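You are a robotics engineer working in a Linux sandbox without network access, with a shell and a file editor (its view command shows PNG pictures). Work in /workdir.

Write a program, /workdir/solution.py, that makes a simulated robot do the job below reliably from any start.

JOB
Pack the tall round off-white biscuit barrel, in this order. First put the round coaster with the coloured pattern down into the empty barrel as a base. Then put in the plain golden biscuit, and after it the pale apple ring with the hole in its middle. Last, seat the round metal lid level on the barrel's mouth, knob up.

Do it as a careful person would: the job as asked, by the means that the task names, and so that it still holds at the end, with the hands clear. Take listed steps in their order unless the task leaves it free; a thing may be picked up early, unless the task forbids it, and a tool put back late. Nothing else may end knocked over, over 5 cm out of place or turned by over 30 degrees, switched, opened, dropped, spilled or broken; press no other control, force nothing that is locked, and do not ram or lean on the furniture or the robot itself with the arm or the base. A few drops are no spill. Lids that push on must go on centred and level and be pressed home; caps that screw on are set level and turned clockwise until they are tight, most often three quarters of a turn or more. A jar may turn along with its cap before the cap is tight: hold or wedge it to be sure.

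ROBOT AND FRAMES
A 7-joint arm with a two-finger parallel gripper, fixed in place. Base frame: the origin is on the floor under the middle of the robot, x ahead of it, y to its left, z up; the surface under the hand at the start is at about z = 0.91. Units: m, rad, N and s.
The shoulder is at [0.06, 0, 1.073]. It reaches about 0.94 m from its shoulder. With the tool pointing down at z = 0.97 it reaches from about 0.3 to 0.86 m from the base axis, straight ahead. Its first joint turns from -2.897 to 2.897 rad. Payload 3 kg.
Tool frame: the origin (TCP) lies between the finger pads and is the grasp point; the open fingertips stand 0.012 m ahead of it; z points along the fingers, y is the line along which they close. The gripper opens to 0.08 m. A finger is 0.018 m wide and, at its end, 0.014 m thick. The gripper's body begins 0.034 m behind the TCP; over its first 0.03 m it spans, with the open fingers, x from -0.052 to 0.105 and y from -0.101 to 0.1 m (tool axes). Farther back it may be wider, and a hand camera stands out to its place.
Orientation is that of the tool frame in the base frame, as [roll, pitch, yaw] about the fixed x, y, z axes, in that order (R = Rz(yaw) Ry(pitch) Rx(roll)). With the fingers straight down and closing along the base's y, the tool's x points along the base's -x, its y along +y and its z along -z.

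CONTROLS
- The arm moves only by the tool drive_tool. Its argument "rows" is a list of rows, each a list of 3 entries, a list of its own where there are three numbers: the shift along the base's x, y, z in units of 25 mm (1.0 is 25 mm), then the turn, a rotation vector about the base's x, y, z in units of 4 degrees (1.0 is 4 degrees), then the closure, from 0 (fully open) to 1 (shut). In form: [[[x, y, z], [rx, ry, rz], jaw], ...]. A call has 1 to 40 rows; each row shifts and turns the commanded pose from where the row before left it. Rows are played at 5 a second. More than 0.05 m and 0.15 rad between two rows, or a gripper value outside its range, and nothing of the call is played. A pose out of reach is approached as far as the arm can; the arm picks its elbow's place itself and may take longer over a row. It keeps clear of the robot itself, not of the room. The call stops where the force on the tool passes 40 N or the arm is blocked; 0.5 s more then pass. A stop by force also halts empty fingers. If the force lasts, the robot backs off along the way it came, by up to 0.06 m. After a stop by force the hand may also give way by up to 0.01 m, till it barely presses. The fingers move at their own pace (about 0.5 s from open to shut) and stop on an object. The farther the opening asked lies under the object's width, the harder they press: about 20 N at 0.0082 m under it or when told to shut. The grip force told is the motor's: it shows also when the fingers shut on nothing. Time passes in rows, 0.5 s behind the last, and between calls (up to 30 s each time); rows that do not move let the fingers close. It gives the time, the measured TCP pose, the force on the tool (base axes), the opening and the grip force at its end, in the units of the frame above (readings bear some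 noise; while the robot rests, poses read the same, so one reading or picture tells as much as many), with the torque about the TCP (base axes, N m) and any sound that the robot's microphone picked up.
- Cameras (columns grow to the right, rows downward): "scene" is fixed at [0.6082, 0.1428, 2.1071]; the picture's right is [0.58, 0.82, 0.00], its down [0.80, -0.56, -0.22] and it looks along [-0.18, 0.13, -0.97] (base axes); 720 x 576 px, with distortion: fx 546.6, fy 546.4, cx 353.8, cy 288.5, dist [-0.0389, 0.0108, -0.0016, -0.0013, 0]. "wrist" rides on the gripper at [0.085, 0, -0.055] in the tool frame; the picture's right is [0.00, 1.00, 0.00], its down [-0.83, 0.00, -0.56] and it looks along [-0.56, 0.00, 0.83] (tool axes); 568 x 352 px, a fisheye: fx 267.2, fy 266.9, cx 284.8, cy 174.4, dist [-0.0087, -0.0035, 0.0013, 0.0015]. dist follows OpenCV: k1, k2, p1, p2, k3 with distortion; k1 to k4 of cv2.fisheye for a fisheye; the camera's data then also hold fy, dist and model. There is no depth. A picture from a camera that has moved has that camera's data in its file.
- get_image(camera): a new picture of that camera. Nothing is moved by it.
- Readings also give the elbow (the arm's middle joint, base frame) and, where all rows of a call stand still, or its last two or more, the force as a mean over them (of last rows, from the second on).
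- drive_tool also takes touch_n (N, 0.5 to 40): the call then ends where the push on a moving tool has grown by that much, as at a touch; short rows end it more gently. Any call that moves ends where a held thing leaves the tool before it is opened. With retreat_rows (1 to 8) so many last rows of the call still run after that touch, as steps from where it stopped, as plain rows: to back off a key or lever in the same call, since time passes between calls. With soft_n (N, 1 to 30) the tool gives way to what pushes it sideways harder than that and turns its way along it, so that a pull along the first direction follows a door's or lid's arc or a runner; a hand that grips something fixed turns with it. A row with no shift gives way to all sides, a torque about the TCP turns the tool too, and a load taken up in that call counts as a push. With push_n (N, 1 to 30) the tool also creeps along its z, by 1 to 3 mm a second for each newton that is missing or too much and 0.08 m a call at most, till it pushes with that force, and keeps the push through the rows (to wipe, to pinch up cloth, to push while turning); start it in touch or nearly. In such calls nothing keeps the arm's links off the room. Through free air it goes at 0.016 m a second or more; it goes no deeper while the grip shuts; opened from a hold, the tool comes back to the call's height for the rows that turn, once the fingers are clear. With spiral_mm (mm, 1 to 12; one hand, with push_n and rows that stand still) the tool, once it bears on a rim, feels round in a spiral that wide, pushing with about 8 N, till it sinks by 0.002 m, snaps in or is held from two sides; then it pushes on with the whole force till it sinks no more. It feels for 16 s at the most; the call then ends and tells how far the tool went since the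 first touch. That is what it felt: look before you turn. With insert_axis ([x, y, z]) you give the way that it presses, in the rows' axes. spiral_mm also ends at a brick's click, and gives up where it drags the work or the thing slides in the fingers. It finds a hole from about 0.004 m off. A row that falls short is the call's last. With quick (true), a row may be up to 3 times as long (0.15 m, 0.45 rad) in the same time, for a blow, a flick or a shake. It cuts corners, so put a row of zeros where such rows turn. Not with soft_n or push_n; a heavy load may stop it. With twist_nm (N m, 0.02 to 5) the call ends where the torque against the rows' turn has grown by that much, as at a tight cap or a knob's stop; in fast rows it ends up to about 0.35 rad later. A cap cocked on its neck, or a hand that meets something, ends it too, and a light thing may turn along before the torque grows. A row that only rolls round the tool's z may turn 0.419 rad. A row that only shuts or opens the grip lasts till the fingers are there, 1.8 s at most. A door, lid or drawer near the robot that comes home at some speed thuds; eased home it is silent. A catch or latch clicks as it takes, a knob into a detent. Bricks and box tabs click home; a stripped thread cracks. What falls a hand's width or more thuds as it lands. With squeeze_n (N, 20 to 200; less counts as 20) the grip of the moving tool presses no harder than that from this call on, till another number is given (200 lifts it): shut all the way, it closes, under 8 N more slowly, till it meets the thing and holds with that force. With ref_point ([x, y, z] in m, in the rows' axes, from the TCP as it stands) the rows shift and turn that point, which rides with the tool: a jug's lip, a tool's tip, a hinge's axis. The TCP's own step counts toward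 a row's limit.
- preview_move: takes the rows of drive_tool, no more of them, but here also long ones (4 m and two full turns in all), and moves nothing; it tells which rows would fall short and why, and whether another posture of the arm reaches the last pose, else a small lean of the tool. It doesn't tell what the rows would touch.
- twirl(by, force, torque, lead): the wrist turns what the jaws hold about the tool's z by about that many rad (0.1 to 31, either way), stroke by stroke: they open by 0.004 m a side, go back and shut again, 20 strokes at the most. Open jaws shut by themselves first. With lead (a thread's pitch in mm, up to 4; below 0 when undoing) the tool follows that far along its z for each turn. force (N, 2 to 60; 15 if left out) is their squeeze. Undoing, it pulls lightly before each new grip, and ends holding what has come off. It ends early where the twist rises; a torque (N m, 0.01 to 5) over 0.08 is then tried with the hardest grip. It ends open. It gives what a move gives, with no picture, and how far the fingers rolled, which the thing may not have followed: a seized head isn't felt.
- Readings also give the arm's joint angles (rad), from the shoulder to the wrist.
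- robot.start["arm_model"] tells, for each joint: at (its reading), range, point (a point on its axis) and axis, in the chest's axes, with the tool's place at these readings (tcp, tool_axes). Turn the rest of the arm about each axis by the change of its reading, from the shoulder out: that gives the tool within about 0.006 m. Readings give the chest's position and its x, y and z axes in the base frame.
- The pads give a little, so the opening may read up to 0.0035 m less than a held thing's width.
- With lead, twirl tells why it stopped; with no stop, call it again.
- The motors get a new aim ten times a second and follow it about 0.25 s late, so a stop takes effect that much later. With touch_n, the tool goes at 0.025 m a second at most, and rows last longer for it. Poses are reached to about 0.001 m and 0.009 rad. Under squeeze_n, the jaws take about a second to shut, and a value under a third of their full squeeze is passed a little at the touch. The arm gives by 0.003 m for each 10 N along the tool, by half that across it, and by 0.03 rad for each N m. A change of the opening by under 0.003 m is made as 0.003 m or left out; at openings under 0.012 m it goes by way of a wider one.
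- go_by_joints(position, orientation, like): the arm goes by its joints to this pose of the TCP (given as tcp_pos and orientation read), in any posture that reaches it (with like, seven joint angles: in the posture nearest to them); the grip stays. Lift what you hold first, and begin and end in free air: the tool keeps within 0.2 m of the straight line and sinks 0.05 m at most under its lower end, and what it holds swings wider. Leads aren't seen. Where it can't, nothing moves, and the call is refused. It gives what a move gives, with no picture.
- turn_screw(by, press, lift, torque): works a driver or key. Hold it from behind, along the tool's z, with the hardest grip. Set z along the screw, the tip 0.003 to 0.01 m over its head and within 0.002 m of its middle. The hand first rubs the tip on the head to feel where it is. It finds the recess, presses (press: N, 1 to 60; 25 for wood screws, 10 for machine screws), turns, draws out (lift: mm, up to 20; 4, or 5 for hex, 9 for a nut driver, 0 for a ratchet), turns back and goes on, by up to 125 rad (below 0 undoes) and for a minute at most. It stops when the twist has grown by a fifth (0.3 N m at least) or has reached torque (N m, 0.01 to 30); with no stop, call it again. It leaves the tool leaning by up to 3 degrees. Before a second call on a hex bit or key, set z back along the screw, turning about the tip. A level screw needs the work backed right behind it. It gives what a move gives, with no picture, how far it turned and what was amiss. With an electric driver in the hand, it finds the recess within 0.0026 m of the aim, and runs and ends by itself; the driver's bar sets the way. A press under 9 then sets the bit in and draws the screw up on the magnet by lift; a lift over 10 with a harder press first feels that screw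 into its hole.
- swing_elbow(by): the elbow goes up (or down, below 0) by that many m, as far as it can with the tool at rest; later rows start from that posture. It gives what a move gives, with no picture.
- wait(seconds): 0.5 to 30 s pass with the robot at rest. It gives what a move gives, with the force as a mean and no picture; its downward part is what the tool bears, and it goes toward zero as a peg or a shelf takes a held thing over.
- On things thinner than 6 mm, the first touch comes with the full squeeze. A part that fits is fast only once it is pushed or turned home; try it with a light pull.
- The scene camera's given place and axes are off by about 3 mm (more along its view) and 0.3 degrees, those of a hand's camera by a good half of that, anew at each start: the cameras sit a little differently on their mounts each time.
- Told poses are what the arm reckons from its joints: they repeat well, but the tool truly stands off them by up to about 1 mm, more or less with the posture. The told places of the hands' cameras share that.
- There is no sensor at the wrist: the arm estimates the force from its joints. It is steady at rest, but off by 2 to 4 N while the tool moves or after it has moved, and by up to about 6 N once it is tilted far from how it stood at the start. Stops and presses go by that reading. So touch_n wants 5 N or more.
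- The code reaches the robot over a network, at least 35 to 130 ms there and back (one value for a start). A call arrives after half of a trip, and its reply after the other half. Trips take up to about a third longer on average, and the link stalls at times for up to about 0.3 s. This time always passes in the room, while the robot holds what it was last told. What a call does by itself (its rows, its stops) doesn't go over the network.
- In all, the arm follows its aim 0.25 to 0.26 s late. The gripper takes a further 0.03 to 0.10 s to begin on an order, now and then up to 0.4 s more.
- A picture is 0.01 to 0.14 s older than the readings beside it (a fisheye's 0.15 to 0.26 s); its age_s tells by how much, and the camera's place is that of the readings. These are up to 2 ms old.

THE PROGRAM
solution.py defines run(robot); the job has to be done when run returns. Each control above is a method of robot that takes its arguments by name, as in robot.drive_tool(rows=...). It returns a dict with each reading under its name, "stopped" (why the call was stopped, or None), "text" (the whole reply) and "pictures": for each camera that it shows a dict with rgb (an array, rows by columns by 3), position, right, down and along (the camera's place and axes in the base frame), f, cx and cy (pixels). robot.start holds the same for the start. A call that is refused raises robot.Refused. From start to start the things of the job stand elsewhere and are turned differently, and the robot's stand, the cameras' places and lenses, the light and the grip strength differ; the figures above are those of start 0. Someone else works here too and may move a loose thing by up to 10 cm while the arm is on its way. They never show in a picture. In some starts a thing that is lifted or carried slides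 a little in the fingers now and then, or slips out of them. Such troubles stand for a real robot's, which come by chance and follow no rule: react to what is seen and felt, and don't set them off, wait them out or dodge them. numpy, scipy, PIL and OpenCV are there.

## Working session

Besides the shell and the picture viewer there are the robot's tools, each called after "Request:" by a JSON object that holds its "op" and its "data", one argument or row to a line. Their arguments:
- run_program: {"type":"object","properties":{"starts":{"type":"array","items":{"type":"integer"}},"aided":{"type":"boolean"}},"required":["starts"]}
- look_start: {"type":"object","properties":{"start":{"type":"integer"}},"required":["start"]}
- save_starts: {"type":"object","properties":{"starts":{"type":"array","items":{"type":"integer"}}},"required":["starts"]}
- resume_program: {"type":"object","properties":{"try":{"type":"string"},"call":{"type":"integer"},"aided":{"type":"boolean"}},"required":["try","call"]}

Start 0 reads:
time_s: 0.0
tcp_pos: [0.452, 0.2243, 1.3895]
orientation: [3.14, 0.002, 3.14]
force: [0.0, 0.0, 0.0]
torque: [0.0, 0.0, 0.0]
width: 0.0801
gripper_force: 0.1
joint angles: [0.463, -0.183, 0.047, 1.438, 0.009, 1.883, 0.513]
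elbow: [0.079, 0.014, 1.399]
chest position: [-0.0001, -0.0001, 1.073]
chest axes: [[1.0, 0.0, 0.0], [0.0, 1.0, 0.0], [0.0, 0.0, 1.0]]
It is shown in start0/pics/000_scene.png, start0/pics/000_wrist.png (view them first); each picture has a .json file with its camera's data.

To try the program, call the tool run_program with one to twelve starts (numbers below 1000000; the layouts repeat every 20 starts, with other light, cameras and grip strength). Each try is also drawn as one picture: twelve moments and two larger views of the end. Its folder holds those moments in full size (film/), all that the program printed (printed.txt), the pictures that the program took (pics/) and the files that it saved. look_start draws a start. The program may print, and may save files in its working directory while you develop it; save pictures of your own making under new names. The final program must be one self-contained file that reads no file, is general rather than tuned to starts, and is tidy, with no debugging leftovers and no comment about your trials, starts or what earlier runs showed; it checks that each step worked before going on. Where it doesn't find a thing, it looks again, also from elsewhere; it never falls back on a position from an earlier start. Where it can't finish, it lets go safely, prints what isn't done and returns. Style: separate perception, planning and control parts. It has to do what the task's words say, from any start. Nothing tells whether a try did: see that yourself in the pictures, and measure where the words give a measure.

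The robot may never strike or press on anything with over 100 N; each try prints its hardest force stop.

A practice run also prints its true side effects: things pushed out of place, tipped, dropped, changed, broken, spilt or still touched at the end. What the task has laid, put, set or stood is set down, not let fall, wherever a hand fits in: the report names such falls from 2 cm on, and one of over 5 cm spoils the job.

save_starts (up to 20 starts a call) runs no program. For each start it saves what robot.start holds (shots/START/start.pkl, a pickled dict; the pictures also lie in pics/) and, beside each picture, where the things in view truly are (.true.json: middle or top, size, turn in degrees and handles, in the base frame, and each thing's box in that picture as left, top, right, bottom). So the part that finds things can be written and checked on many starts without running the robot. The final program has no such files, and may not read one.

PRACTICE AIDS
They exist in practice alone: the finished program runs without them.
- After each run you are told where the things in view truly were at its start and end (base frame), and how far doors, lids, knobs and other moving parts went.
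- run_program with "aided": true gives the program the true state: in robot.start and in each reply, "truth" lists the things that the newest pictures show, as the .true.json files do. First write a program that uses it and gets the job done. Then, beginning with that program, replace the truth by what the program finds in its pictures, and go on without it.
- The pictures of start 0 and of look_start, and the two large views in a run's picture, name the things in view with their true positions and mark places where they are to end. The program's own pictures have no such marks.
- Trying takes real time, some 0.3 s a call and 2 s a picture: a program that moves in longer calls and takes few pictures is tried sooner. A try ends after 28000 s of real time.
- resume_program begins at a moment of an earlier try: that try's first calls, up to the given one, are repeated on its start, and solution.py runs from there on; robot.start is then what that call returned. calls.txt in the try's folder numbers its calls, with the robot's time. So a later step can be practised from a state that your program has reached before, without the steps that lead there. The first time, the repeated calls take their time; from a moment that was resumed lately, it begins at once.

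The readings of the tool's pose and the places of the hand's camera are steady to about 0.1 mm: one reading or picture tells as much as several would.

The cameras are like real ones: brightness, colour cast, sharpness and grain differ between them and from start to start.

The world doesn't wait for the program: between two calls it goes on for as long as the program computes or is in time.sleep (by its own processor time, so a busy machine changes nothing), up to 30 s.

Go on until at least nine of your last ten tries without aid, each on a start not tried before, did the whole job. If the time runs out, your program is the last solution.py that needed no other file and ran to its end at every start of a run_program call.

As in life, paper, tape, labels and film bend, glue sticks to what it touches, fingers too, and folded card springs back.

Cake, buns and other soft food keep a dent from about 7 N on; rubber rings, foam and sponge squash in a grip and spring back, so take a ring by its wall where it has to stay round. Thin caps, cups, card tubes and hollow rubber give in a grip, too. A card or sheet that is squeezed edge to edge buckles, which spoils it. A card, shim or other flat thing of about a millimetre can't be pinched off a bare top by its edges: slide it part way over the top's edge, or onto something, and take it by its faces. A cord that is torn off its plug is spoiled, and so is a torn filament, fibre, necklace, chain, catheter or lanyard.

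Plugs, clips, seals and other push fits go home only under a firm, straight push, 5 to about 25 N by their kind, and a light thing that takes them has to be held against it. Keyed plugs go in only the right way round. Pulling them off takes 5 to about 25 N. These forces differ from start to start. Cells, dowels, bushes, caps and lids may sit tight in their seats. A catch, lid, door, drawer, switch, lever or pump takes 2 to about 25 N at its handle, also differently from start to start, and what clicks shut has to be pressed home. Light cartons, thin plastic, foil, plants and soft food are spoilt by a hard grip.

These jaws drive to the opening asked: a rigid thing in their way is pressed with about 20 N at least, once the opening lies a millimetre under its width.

```bash
cd /workdir; ls -laR . | head -50; cat start0/pics/*.json; nproc; python3 -c "import cv2, scipy, numpy; print(cv2.__version__, scipy.__version__, numpy.__version__)"; pip list 2>/dev/null
```

```text
.:
total 16
drwxr-xr-x  4 agent agent 4096 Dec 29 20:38 .
drwxr-xr-x 22 root  root  4096 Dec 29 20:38 ..
drwxr-xr-x  2 agent agent 4096 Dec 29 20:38 pics
drwxr-xr-x  3 agent agent 4096 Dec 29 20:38 start0

./pics:
total 8
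drwxr-xr-x 2 agent agent 4096 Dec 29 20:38 .
drwxr-xr-x 4 agent agent 4096 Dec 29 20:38 ..

./start0:
total 12
drwxr-xr-x 3 agent agent 4096 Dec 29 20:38 .
drwxr-xr-x 4 agent agent 4096 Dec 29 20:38 ..
drwxr-xr-x 2 agent agent 4096 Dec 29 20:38 pics

./start0/pics:
total 908
drwxr-xr-x 2 agent agent   4096 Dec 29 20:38 .
drwxr-xr-x 3 agent agent   4096 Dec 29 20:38 ..
-rw-r--r-- 1 agent agent    276 Jan  1  1970 000_scene.json
-rw-r--r-- 1 agent agent 589425 Jan  1  1970 000_scene.png
-rw-r--r-- 1 agent agent    269 Jan  1  1970 000_wrist.json
-rw-r--r-- 1 agent agent 323558 Jan  1  1970 000_wrist.png
{"position": [0.6082, 0.1428, 2.1071], "right": [0.5773, 0.8165, 0.0], "down": [0.7961, -0.5628, -0.2223], "along": [-0.1815, 0.1283, -0.975], "f": 546.6, "cx": 353.8, "cy": 288.5, "fy": 546.4, "dist": [-0.0389, 0.0108, -0.0016, -0.0013, 0], "model": "radial", "age_s": 0.044}{"position": [0.367, 0.2234, 1.4439], "right": [0.0008, 1.0, 0.0008], "down": [0.8258, -0.0011, 0.564], "along": [0.564, 0.0002, -0.8258], "f": 267.2, "cx": 284.8, "cy": 174.4, "fy": 266.9, "dist": [-0.0087, -0.0035, 0.0013, 0.0015], "model": "fisheye", "age_s": 0.209}2
4.12.0 1.16.1 2.3.5
```

View /workdir/start0/pics/000_scene.png

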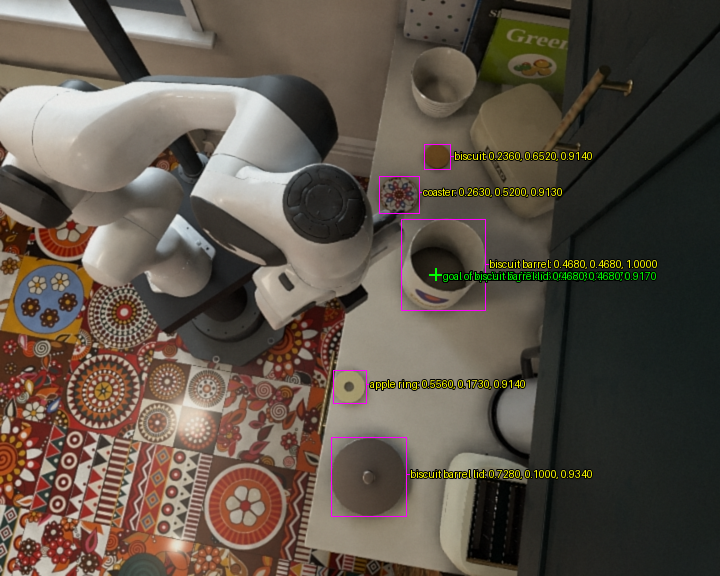

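View /workdir/start0/pics/000_wrist.png

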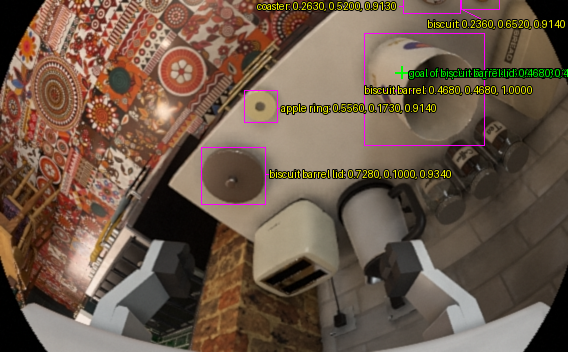

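Request:
{"op": "save_starts", "data": {
  "starts": [0,1,2,3,4,5,6,7,8,9,10,11,12,13,14,15,16,17,18,19]
}}

```text
shots/0: start.pkl, pics/000_scene.true.json, pics/000_wrist.true.json
shots/1: start.pkl, pics/000_scene.true.json, pics/000_wrist.true.json
shots/2: start.pkl, pics/000_scene.true.json, pics/000_wrist.true.json
shots/3: start.pkl, pics/000_scene.true.json, pics/000_wrist.true.json
shots/4: start.pkl, pics/000_scene.true.json, pics/000_wrist.true.json
shots/5: start.pkl, pics/000_scene.true.json, pics/000_wrist.true.json
shots/6: start.pkl, pics/000_scene.true.json, pics/000_wrist.true.json
shots/7: start.pkl, pics/000_scene.true.json, pics/000_wrist.true.json
shots/8: start.pkl, pics/000_scene.true.json, pics/000_wrist.true.json
shots/9: start.pkl, pics/000_scene.true.json, pics/000_wrist.true.json
shots/10: start.pkl, pics/000_scene.true.json, pics/000_wrist.true.json
shots/11: start.pkl, pics/000_scene.true.json, pics/000_wrist.true.json
shots/12: start.pkl, pics/000_scene.true.json, pics/000_wrist.true.json
shots/13: start.pkl, pics/000_scene.true.json, pics/000_wrist.true.json
shots/14: start.pkl, pics/000_scene.true.json, pics/000_wrist.true.json
shots/15: start.pkl, pics/000_scene.true.json, pics/000_wrist.true.json
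shots/16: start.pkl, pics/000_scene.true.json, pics/000_wrist.true.json
shots/17: start.pkl, pics/000_scene.true.json, pics/000_wrist.true.json
shots/18: start.pkl, pics/000_scene.true.json, pics/000_wrist.true.json
shots/19: start.pkl, pics/000_scene.true.json, pics/000_wrist.true.json
```

```bash
cd /workdir; ls -R shots/0; cat shots/0/pics/000_scene.true.json; echo; python3 -c "
import pickle
s=pickle.load(open('shots/0/start.pkl','rb'))
for k,v in s.items():
    if k=='pictures':
        for c,p in v.items(): print(c,{a:(b if a!='rgb' else b.shape) for a,b in p.items()})
    else: print(k,v)
"
```

```text
shots/0:
pics
start.pkl

shots/0/pics:
000_scene.json
000_scene.png
000_scene.true.json
000_wrist.json
000_wrist.png
000_wrist.true.json
{"time_s": 0.0, "things": [{"name": "coaster", "centre": [0.263, 0.52, 0.913], "size": [0.092, 0.092, 0.006], "yaw": 60.0, "tilt": 0, "foot_top_z": [0.91, 0.916], "box": [379, 176, 419, 213]}, {"name": "biscuit barrel", "centre": [0.468, 0.468, 1.0], "size": [0.148, 0.148, 0.18], "yaw": 36.0, "tilt": 0, "foot_top_z": [0.91, 1.09], "box": [401, 219, 485, 310]}, {"name": "biscuit", "centre": [0.236, 0.652, 0.914], "size": [0.062, 0.062, 0.008], "yaw": -120.0, "tilt": 0, "foot_top_z": [0.91, 0.918], "box": [424, 144, 450, 169]}, {"name": "apple ring", "centre": [0.556, 0.173, 0.914], "size": [0.07, 0.067, 0.008], "yaw": 19.0, "tilt": 0, "foot_top_z": [0.91, 0.918], "box": [333, 370, 366, 403]}, {"name": "biscuit barrel lid", "centre": [0.728, 0.1, 0.934], "size": [0.154, 0.154, 0.048], "yaw": 45.0, "tilt": 0, "foot_top_z": [0.91, 0.958], "handles": [[0.728, 0.1, 0.949]], "box": [331, 437, 406, 516]}]}
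stopped None
text time_s: 0.0
tcp_pos: [0.452, 0.2243, 1.3895]
orientation: [3.14, 0.002, 3.14]
force: [0.0, 0.0, 0.0]
torque: [0.0, 0.0, 0.0]
width: 0.0801
gripper_force: 0.1
joint angles: [0.463, -0.183, 0.047, 1.438, 0.009, 1.883, 0.513]
elbow: [0.079, 0.014, 1.399]
chest position: [-0.0001, -0.0001, 1.073]
chest axes: [[1.0, 0.0, 0.0], [0.0, 1.0, 0.0], [0.0, 0.0, 1.0]]
time_s 0.0
tcp_pos [0.452, 0.2243, 1.3895]
orientation [3.14, 0.002, 3.14]
force [0.0, 0.0, 0.0]
torque [0.0, 0.0, 0.0]
width 0.0801
gripper_force 0.1
joint angles [0.463, -0.183, 0.047, 1.438, 0.009, 1.883, 0.513]
elbow [0.079, 0.014, 1.399]
chest position [-0.0001, -0.0001, 1.073]
chest axes [[1.0, 0.0, 0.0], [0.0, 1.0, 0.0], [0.0, 0.0, 1.0]]
scene {'position': array([0.6082, 0.1428, 2.1071]), 'right': array([0.5773, 0.8165, 0.    ]), 'down': array([ 0.7961, -0.5628, -0.2223]), 'along': array([-0.1815,  0.1283, -0.975 ]), 'f': 546.6, 'cx': 353.8, 'cy': 288.5, 'fy': 546.4, 'dist': array([-0.0389,  0.0108, -0.0016, -0.0013,  0.    ]), 'model': 'radial', 'age_s': 0.044, 'rgb': (576, 720, 3)}
wrist {'position': array([0.367 , 0.2234, 1.4439]), 'right': array([8.e-04, 1.e+00, 8.e-04]), 'down': array([ 0.8258, -0.0011,  0.564 ]), 'along': array([ 5.640e-01,  2.000e-04, -8.258e-01]), 'f': 267.2, 'cx': 284.8, 'cy': 174.4, 'fy': 266.9, 'dist': array([-0.0087, -0.0035,  0.0013,  0.0015]), 'model': 'fisheye', 'age_s': 0.209, 'rgb': (352, 568, 3)}
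arm_model {'at': [0.46216, -0.18326, 0.0473, 1.4385, 0.0096, 1.88373, 0.51278], 'range': [[-2.86234, 2.86234], [-1.72788, 1.72788], [-2.86234, 2.86234], [0.10472, 3.03687], [-2.86234, 2.86234], [-0.57596, 3.12414], [-3.64774, 2.07694]], 'point': [[0.06, 0.0, 0.0], [0.06, 0.0, 0.0], [0.0085, -0.0257, 0.3107], [0.0793, 0.0139, 0.3257], [0.3749, 0.1808, 0.5232], [0.3749, 0.1808, 0.5232], [0.4519, 0.224, 0.4165]], 'axis': [[0.0, 0.0, 1.0], [-0.4459, 0.8951, 0.0], [-0.1631, -0.0812, 0.9833], [-0.487, 0.8734, -0.0086], [0.829, 0.4653, 0.3101], [-0.4896, 0.872, 0.0005], [0.0018, 0.0016, -1.0]], 'slides': [False, False, False, False, False, False, False], 'tcp': [0.452, 0.2242, 0.3165], 'tool_axes': [[-1.0, 0.0011, -0.0018], [0.0011, 1.0, 0.0016], [0.0018, 0.0016, -1.0]]}
```

```bash
cd /workdir; python3 -c "
import pickle,json,numpy as np
from PIL import Image
for i in range(20):
    s=pickle.load(open(f'shots/{i}/start.pkl','rb'))
    print(i,s['tcp_pos'],s['orientation'],s['pictures']['scene']['position'],s['pictures']['scene']['along'], s['pictures']['scene']['right'], s['pictures']['scene']['f'], s['pictures']['scene']['rgb'].shape)
    seen={}
    for c in ['scene','wrist']:
        t=json.load(open(f'shots/{i}/pics/000_{c}.true.json'))
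        for th in t['things']:
            seen.setdefault(th['name'],[th,[]])[1].append(c)
    for n,(th,c) in sorted(seen.items()): print('    ',n,th['centre'],th['size'],th['yaw'],th['foot_top_z'],th.get('handles'),c)
for g in range(5):
    im=Image.new('RGB',(1440,1152))
    for k in range(4):
        im.paste(Image.open(f'shots/{g*4+k}/pics/000_scene.png'),((k%2)*720,(k//2)*576))
    im.save(f'pics/m{g}.png')
"
```

```text
0 [0.452, 0.2243, 1.3895] [3.14, 0.002, 3.14] [0.6082 0.1428 2.1071] [-0.1815  0.1283 -0.975 ] [0.5773 0.8165 0.    ] 546.6 (576, 720, 3)
     apple ring [0.556, 0.173, 0.914] [0.07, 0.067, 0.008] 19.0 [0.91, 0.918] None ['scene', 'wrist']
     biscuit [0.236, 0.652, 0.914] [0.062, 0.062, 0.008] -120.0 [0.91, 0.918] None ['scene', 'wrist']
     biscuit barrel [0.468, 0.468, 1.0] [0.148, 0.148, 0.18] 36.0 [0.91, 1.09] None ['scene', 'wrist']
     biscuit barrel lid [0.728, 0.1, 0.934] [0.154, 0.154, 0.048] 45.0 [0.91, 0.958] [[0.728, 0.1, 0.949]] ['scene', 'wrist']
     coaster [0.263, 0.52, 0.913] [0.092, 0.092, 0.006] 60.0 [0.91, 0.916] None ['scene', 'wrist']
1 [0.4279, -0.0289, 1.3591] [3.142, 0.0, 3.141] [ 0.5919 -0.1102  2.1608] [-0.1227  0.0688 -0.9901] [0.4888 0.8724 0.    ] 632.3 (576, 720, 3)
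     apple ring [0.526, -0.29, 0.914] [0.07, 0.067, 0.008] -136.0 [0.91, 0.918] None ['scene', 'wrist']
     biscuit [0.519, 0.358, 0.914] [0.062, 0.062, 0.008] 14.0 [0.91, 0.918] None ['scene', 'wrist']
     biscuit barrel [0.686, 0.016, 1.0] [0.148, 0.148, 0.18] 7.0 [0.91, 1.09] None ['scene', 'wrist']
     biscuit barrel lid [0.618, -0.466, 0.934] [0.154, 0.154, 0.048] -41.0 [0.91, 0.958] [[0.618, -0.466, 0.949]] ['scene', 'wrist']
     coaster [0.601, 0.208, 0.913] [0.092, 0.092, 0.006] 140.0 [0.91, 0.916] None ['scene', 'wrist']
2 [0.4235, 0.1726, 1.3306] [3.142, 0.0, -3.14] [0.2629 0.5895 2.035 ] [ 0.0471 -0.242  -0.9691] [-0.9816 -0.1911  0.    ] 707.4 (576, 720, 3)
     apple ring [0.515, 0.218, 0.914] [0.07, 0.067, 0.008] 45.0 [0.91, 0.918] None ['scene', 'wrist']
     biscuit [0.199, 0.59, 0.914] [0.062, 0.062, 0.008] -45.0 [0.91, 0.918] None ['scene', 'wrist']
     biscuit barrel [0.455, 0.37, 1.0] [0.148, 0.148, 0.18] -48.0 [0.91, 1.09] None ['scene', 'wrist']
     biscuit barrel lid [0.71, 0.129, 0.934] [0.154, 0.154, 0.048] -46.0 [0.91, 0.958] [[0.71, 0.129, 0.949]] ['scene', 'wrist']
     coaster [0.267, 0.5, 0.913] [0.092, 0.092, 0.006] 137.0 [0.91, 0.916] None ['scene', 'wrist']
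3 [0.3758, 0.3293, 1.3346] [-3.138, -0.002, 3.142] [0.4212 0.4249 2.1134] [-0.0251 -0.0028 -0.9997] [ 0.707   0.707  -0.0197] 499.7 (576, 720, 3)
     apple ring [0.643, 0.342, 0.914] [0.07, 0.067, 0.008] 163.0 [0.91, 0.918] None ['scene', 'wrist']
     biscuit [0.198, 0.653, 0.914] [0.062, 0.062, 0.008] 26.0 [0.91, 0.918] None ['scene', 'wrist']
     biscuit barrel [0.468, 0.482, 1.0] [0.148, 0.148, 0.18] -21.0 [0.91, 1.09] None ['scene', 'wrist']
     biscuit barrel lid [0.702, 0.158, 0.934] [0.154, 0.154, 0.048] -108.0 [0.91, 0.958] [[0.702, 0.158, 0.949]] ['scene', 'wrist']
     coaster [0.303, 0.54, 0.913] [0.092, 0.092, 0.006] -138.0 [0.91, 0.916] None ['scene', 'wrist']
4 [0.38, 0.292, 1.3322] [3.141, 0.0, 3.141] [ 0.484  -0.3099  2.1364] [ 0.0056  0.1674 -0.9859] [ 0.9994 -0.0334  0.    ] 514.7 (576, 720, 3)
     apple ring [0.699, -0.231, 0.914] [0.07, 0.067, 0.008] 88.0 [0.91, 0.918] None ['scene', 'wrist']
     biscuit [0.611, 0.267, 0.914] [0.062, 0.062, 0.008] 136.0 [0.91, 0.918] None ['scene', 'wrist']
     biscuit barrel [0.657, -0.095, 1.0] [0.148, 0.148, 0.18] 12.0 [0.91, 1.09] None ['scene', 'wrist']
     biscuit barrel lid [0.55, -0.51, 0.934] [0.154, 0.154, 0.048] 97.0 [0.91, 0.958] [[0.55, -0.51, 0.949]] ['scene', 'wrist']
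     coaster [0.542, 0.135, 0.913] [0.092, 0.092, 0.006] -40.0 [0.91, 0.916] None ['scene', 'wrist']
5 [0.3731, 0.2513, 1.3805] [3.142, 0.0, 3.14] [0.6573 0.2996 2.1046] [-0.2045  0.0572 -0.9772] [0.2695 0.963  0.    ] 560.2 (576, 720, 3)
     apple ring [0.528, 0.283, 0.914] [0.07, 0.067, 0.008] -90.0 [0.91, 0.918] None ['scene', 'wrist']
     biscuit [0.238, 0.65, 0.914] [0.062, 0.062, 0.008] -46.0 [0.91, 0.918] None ['scene', 'wrist']
     biscuit barrel [0.501, 0.49, 1.0] [0.148, 0.148, 0.18] -84.0 [0.91, 1.09] None ['scene', 'wrist']
     biscuit barrel lid [0.772, 0.154, 0.934] [0.154, 0.154, 0.048] -155.0 [0.91, 0.958] [[0.772, 0.154, 0.949]] ['scene', 'wrist']
     coaster [0.301, 0.557, 0.913] [0.092, 0.092, 0.006] 148.0 [0.91, 0.916] None ['scene', 'wrist']
6 [0.1968, 0.3981, 1.3594] [-3.141, -0.002, 3.141] [ 0.675  -0.0366  2.0699] [-0.1605  0.2893 -0.9437] [0.8744 0.4852 0.    ] 519.6 (576, 720, 3)
     apple ring [0.617, 0.274, 0.914] [0.07, 0.067, 0.008] 66.0 [0.91, 0.918] None ['scene', 'wrist']
     biscuit [0.282, 0.638, 0.914] [0.062, 0.062, 0.008] 101.0 [0.91, 0.918] None ['scene', 'wrist']
     biscuit barrel [0.544, 0.446, 1.0] [0.148, 0.148, 0.18] 9.0 [0.91, 1.09] None ['scene', 'wrist']
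     biscuit barrel lid [0.821, 0.114, 0.934] [0.154, 0.154, 0.048] 173.0 [0.91, 0.958] [[0.821, 0.114, 0.949]] ['scene', 'wrist']
     coaster [0.34, 0.537, 0.913] [0.092, 0.092, 0.006] 45.0 [0.91, 0.916] None ['scene', 'wrist']
7 [0.2524, 0.4727, 1.3125] [-3.142, 0.0, -3.141] [0.7963 0.0977 2.1025] [-0.2121  0.1656 -0.9631] [0.6155 0.7881 0.    ] 495.2 (576, 720, 3)
     apple ring [0.441, 0.437, 0.914] [0.07, 0.067, 0.008] -35.0 [0.91, 0.918] None ['scene', 'wrist']
     biscuit [0.286, 0.592, 0.914] [0.062, 0.062, 0.008] -49.0 [0.91, 0.918] None ['scene', 'wrist']
     biscuit barrel [0.616, 0.373, 1.0] [0.148, 0.148, 0.18] -42.0 [0.91, 1.09] None ['scene', 'wrist']
     biscuit barrel lid [0.9, 0.095, 0.934] [0.154, 0.154, 0.048] 104.0 [0.91, 0.958] [[0.9, 0.095, 0.949]] ['scene', 'wrist']
     coaster [0.359, 0.521, 0.913] [0.092, 0.092, 0.006] -144.0 [0.91, 0.916] None ['scene', 'wrist']
8 [0.3988, 0.3272, 1.3117] [3.136, -0.002, 3.138] [0.2571 0.5226 2.3483] [ 0.1635 -0.0841 -0.983 ] [-0.4573 -0.8893  0.    ] 753.1 (576, 720, 3)
     apple ring [0.534, 0.363, 0.914] [0.07, 0.067, 0.008] 69.0 [0.91, 0.918] None ['scene', 'wrist']
     biscuit [0.292, 0.542, 0.914] [0.062, 0.062, 0.008] -107.0 [0.91, 0.918] None ['scene', 'wrist']
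     biscuit barrel [0.498, 0.58, 1.0] [0.148, 0.148, 0.18] 149.0 [0.91, 1.09] None ['scene', 'wrist']
     biscuit barrel lid [0.718, 0.192, 0.934] [0.154, 0.154, 0.048] -50.0 [0.91, 0.958] [[0.718, 0.192, 0.949]] ['scene', 'wrist']
     coaster [0.371, 0.45, 0.913] [0.092, 0.092, 0.006] 111.0 [0.91, 0.916] None ['scene', 'wrist']
9 [0.2243, 0.3889, 1.3613] [3.141, 0.0, -3.141] [0.3692 0.475  2.0891] [-0.0318 -0.0122 -0.9994] [ 0.7068  0.7068 -0.0311] 504.6 (576, 720, 3)
     apple ring [0.559, 0.414, 0.914] [0.07, 0.067, 0.008] -18.0 [0.91, 0.918] None ['scene', 'wrist']
     biscuit [0.11, 0.637, 0.914] [0.062, 0.062, 0.008] 143.0 [0.91, 0.918] None ['scene', 'wrist']
     biscuit barrel [0.44, 0.54, 1.0] [0.148, 0.148, 0.18] -130.0 [0.91, 1.09] None ['scene', 'wrist']
     biscuit barrel lid [0.629, 0.203, 0.934] [0.154, 0.154, 0.048] 162.0 [0.91, 0.958] [[0.629, 0.203, 0.949]] ['scene', 'wrist']
     coaster [0.257, 0.598, 0.913] [0.092, 0.092, 0.006] -63.0 [0.91, 0.916] None ['scene', 'wrist']
10 [0.2356, 0.3158, 1.3784] [3.142, 0.0, 3.142] [0.596  0.2787 2.0382] [-0.2031  0.0812 -0.9758] [0.3712 0.9285 0.    ] 632.4 (576, 720, 3)
     apple ring [0.459, 0.278, 0.914] [0.07, 0.067, 0.008] -2.0 [0.91, 0.918] None ['scene', 'wrist']
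     biscuit [0.161, 0.564, 0.914] [0.062, 0.062, 0.008] 139.0 [0.91, 0.918] None ['scene', 'wrist']
     biscuit barrel [0.492, 0.515, 1.0] [0.148, 0.148, 0.18] -118.0 [0.91, 1.09] None ['scene', 'wrist']
     biscuit barrel lid [0.638, 0.191, 0.934] [0.154, 0.154, 0.048] -116.0 [0.91, 0.958] [[0.638, 0.191, 0.949]] ['scene', 'wrist']
     coaster [0.333, 0.443, 0.913] [0.092, 0.092, 0.006] 59.0 [0.91, 0.916] None ['scene', 'wrist']
11 [0.3011, 0.2927, 1.3946] [-3.141, 0.0, 3.14] [0.5662 0.2499 2.1402] [-0.1056  0.0901 -0.9903] [0.6491 0.7607 0.    ] 458.3 (576, 720, 3)
     apple ring [0.72, 0.318, 0.914] [0.07, 0.067, 0.008] 58.0 [0.91, 0.918] None ['scene', 'wrist']
     biscuit [0.229, 0.602, 0.914] [0.062, 0.062, 0.008] -71.0 [0.91, 0.918] None ['scene', 'wrist']
     biscuit barrel [0.48, 0.431, 1.0] [0.148, 0.148, 0.18] -159.0 [0.91, 1.09] None ['scene', 'wrist']
     biscuit barrel lid [0.835, 0.102, 0.934] [0.154, 0.154, 0.048] -32.0 [0.91, 0.958] [[0.835, 0.102, 0.949]] ['scene', 'wrist']
     coaster [0.34, 0.537, 0.913] [0.092, 0.092, 0.006] 45.0 [0.91, 0.916] None ['scene', 'wrist']
12 [0.4566, 0.1639, 1.3718] [3.142, 0.0, -3.141] [0.4168 0.511  2.0926] [-0.0698 -0.1172 -0.9906] [-0.859   0.5119  0.    ] 732.3 (576, 720, 3)
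     apple ring [0.622, 0.43, 0.914] [0.07, 0.067, 0.008] -115.0 [0.91, 0.918] None ['scene', 'wrist']
     biscuit [0.169, 0.684, 0.914] [0.062, 0.062, 0.008] 24.0 [0.91, 0.918] None ['scene', 'wrist']
     biscuit barrel [0.41, 0.485, 1.0] [0.148, 0.148, 0.18] -121.0 [0.91, 1.09] None ['scene', 'wrist']
     biscuit barrel lid [0.667, 0.242, 0.934] [0.154, 0.154, 0.048] 6.0 [0.91, 0.958] [[0.667, 0.242, 0.949]] ['scene', 'wrist']
     coaster [0.247, 0.596, 0.913] [0.092, 0.092, 0.006] 61.0 [0.91, 0.916] None ['scene', 'wrist']
13 [0.4236, -0.3183, 1.3701] [-3.142, -0.002, 3.142] [0.5697 0.1778 2.0702] [-0.0327 -0.1146 -0.9929] [-0.9617  0.2742  0.    ] 627.5 (576, 720, 3)
     apple ring [0.734, -0.139, 0.914] [0.07, 0.067, 0.008] 106.0 [0.91, 0.918] None ['scene', 'wrist']
     biscuit [0.579, 0.374, 0.914] [0.062, 0.062, 0.008] -4.0 [0.91, 0.918] None ['scene', 'wrist']
     biscuit barrel [0.716, 0.048, 1.0] [0.148, 0.148, 0.18] -135.0 [0.91, 1.09] None ['scene', 'wrist']
     biscuit barrel lid [0.681, -0.294, 0.934] [0.154, 0.154, 0.048] -170.0 [0.91, 0.958] [[0.681, -0.294, 0.949]] ['scene', 'wrist']
     coaster [0.595, 0.228, 0.913] [0.092, 0.092, 0.006] 10.0 [0.91, 0.916] None ['scene', 'wrist']
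14 [0.5393, -0.1019, 1.3665] [3.141, 0.0, 3.141] [0.5798 0.0748 2.0974] [ 0.0212 -0.1791 -0.9836] [-0.9931 -0.1174  0.    ] 557.2 (576, 720, 3)
     apple ring [0.604, -0.226, 0.914] [0.07, 0.067, 0.008] -12.0 [0.91, 0.918] None ['scene', 'wrist']
     biscuit [0.591, 0.027, 0.914] [0.062, 0.062, 0.008] 165.0 [0.91, 0.918] None ['scene', 'wrist']
     biscuit barrel [0.745, -0.029, 1.0] [0.148, 0.148, 0.18] -117.0 [0.91, 1.09] None ['scene', 'wrist']
     biscuit barrel lid [0.659, -0.532, 0.934] [0.154, 0.154, 0.048] 47.0 [0.91, 0.958] [[0.659, -0.532, 0.949]] ['scene', 'wrist']
     coaster [0.593, 0.195, 0.913] [0.092, 0.092, 0.006] 28.0 [0.91, 0.916] None ['scene', 'wrist']
15 [0.2314, 0.4262, 1.392] [3.142, 0.0, -3.141] [0.6635 0.2399 2.0599] [-0.2453  0.1438 -0.9587] [0.5057 0.8627 0.    ] 576.1 (576, 720, 3)
     apple ring [0.58, 0.355, 0.914] [0.07, 0.067, 0.008] 33.0 [0.91, 0.918] None ['scene', 'wrist']
     biscuit [0.184, 0.707, 0.914] [0.062, 0.062, 0.008] 161.0 [0.91, 0.918] None ['scene', 'wrist']
     biscuit barrel [0.465, 0.498, 1.0] [0.148, 0.148, 0.18] 135.0 [0.91, 1.09] None ['scene', 'wrist']
     biscuit barrel lid [0.673, 0.221, 0.934] [0.154, 0.154, 0.048] 152.0 [0.91, 0.958] [[0.673, 0.221, 0.949]] ['scene', 'wrist']
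     coaster [0.291, 0.654, 0.913] [0.092, 0.092, 0.006] -133.0 [0.91, 0.916] None ['scene', 'wrist']
16 [0.3115, 0.3323, 1.3054] [3.14, 0.0, 3.141] [0.4446 0.4733 2.1256] [-0.0535 -0.0954 -0.994 ] [-0.8722  0.4891  0.    ] 702.1 (576, 720, 3)
     apple ring [0.528, 0.274, 0.914] [0.07, 0.067, 0.008] -3.0 [0.91, 0.918] None ['scene', 'wrist']
     biscuit [0.247, 0.698, 0.914] [0.062, 0.062, 0.008] -159.0 [0.91, 0.918] None ['scene', 'wrist']
     biscuit barrel [0.476, 0.452, 1.0] [0.148, 0.148, 0.18] 73.0 [0.91, 1.09] None ['scene', 'wrist']
     biscuit barrel lid [0.735, 0.198, 0.934] [0.154, 0.154, 0.048] 106.0 [0.91, 0.958] [[0.735, 0.198, 0.949]] ['scene', 'wrist']
     coaster [0.262, 0.54, 0.913] [0.092, 0.092, 0.006] -131.0 [0.91, 0.916] None ['scene', 'wrist']
17 [0.1173, 0.3935, 1.4017] [3.138, 0.0, -3.138] [0.329  0.6873 2.0652] [ 0.0299 -0.1983 -0.9797] [-0.9888 -0.1493  0.    ] 670.3 (576, 720, 3)
     apple ring [0.596, 0.371, 0.914] [0.07, 0.067, 0.008] -57.0 [0.91, 0.918] None ['scene', 'wrist']
     biscuit [0.244, 0.75, 0.914] [0.062, 0.062, 0.008] -66.0 [0.91, 0.918] None ['scene', 'wrist']
     biscuit barrel [0.451, 0.555, 1.0] [0.148, 0.148, 0.18] -115.0 [0.91, 1.09] None ['scene', 'wrist']
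     biscuit barrel lid [0.715, 0.288, 0.934] [0.154, 0.154, 0.048] -39.0 [0.91, 0.958] [[0.715, 0.288, 0.949]] ['scene', 'wrist']
     coaster [0.331, 0.679, 0.913] [0.092, 0.092, 0.006] -125.0 [0.91, 0.916] None ['scene', 'wrist']
18 [0.5032, 0.0632, 1.3365] [3.141, 0.0, 3.141] [0.4818 0.2764 2.0849] [-0.0961  0.102  -0.9901] [0.7278 0.6858 0.    ] 563.0 (576, 720, 3)
     apple ring [0.556, 0.432, 0.914] [0.07, 0.067, 0.008] -166.0 [0.91, 0.918] None ['scene', 'wrist']
     biscuit [0.169, 0.66, 0.914] [0.062, 0.062, 0.008] -38.0 [0.91, 0.918] None ['scene', 'wrist']
     biscuit barrel [0.402, 0.511, 1.0] [0.148, 0.148, 0.18] -117.0 [0.91, 1.09] None ['scene', 'wrist']
     biscuit barrel lid [0.651, 0.181, 0.934] [0.154, 0.154, 0.048] 44.0 [0.91, 0.958] [[0.651, 0.181, 0.949]] ['scene', 'wrist']
     coaster [0.218, 0.561, 0.913] [0.092, 0.092, 0.006] -145.0 [0.91, 0.916] None ['scene', 'wrist']
19 [0.329, 0.3556, 1.3993] [-3.14, 0.0, 3.14] [ 0.527  -0.0524  2.0634] [-0.093   0.3342 -0.9379] [0.9634 0.268  0.    ] 578.7 (576, 720, 3)
     apple ring [0.577, 0.23, 0.914] [0.07, 0.067, 0.008] -125.0 [0.91, 0.918] None ['scene', 'wrist']
     biscuit [0.287, 0.653, 0.914] [0.062, 0.062, 0.008] 133.0 [0.91, 0.918] None ['scene', 'wrist']
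     biscuit barrel [0.447, 0.402, 1.0] [0.148, 0.148, 0.18] -23.0 [0.91, 1.09] None ['scene', 'wrist']
     biscuit barrel lid [0.744, 0.136, 0.934] [0.154, 0.154, 0.048] 156.0 [0.91, 0.958] [[0.744, 0.136, 0.949]] ['scene', 'wrist']
     coaster [0.321, 0.532, 0.913] [0.092, 0.092, 0.006] -134.0 [0.91, 0.916] None ['scene', 'wrist']
```

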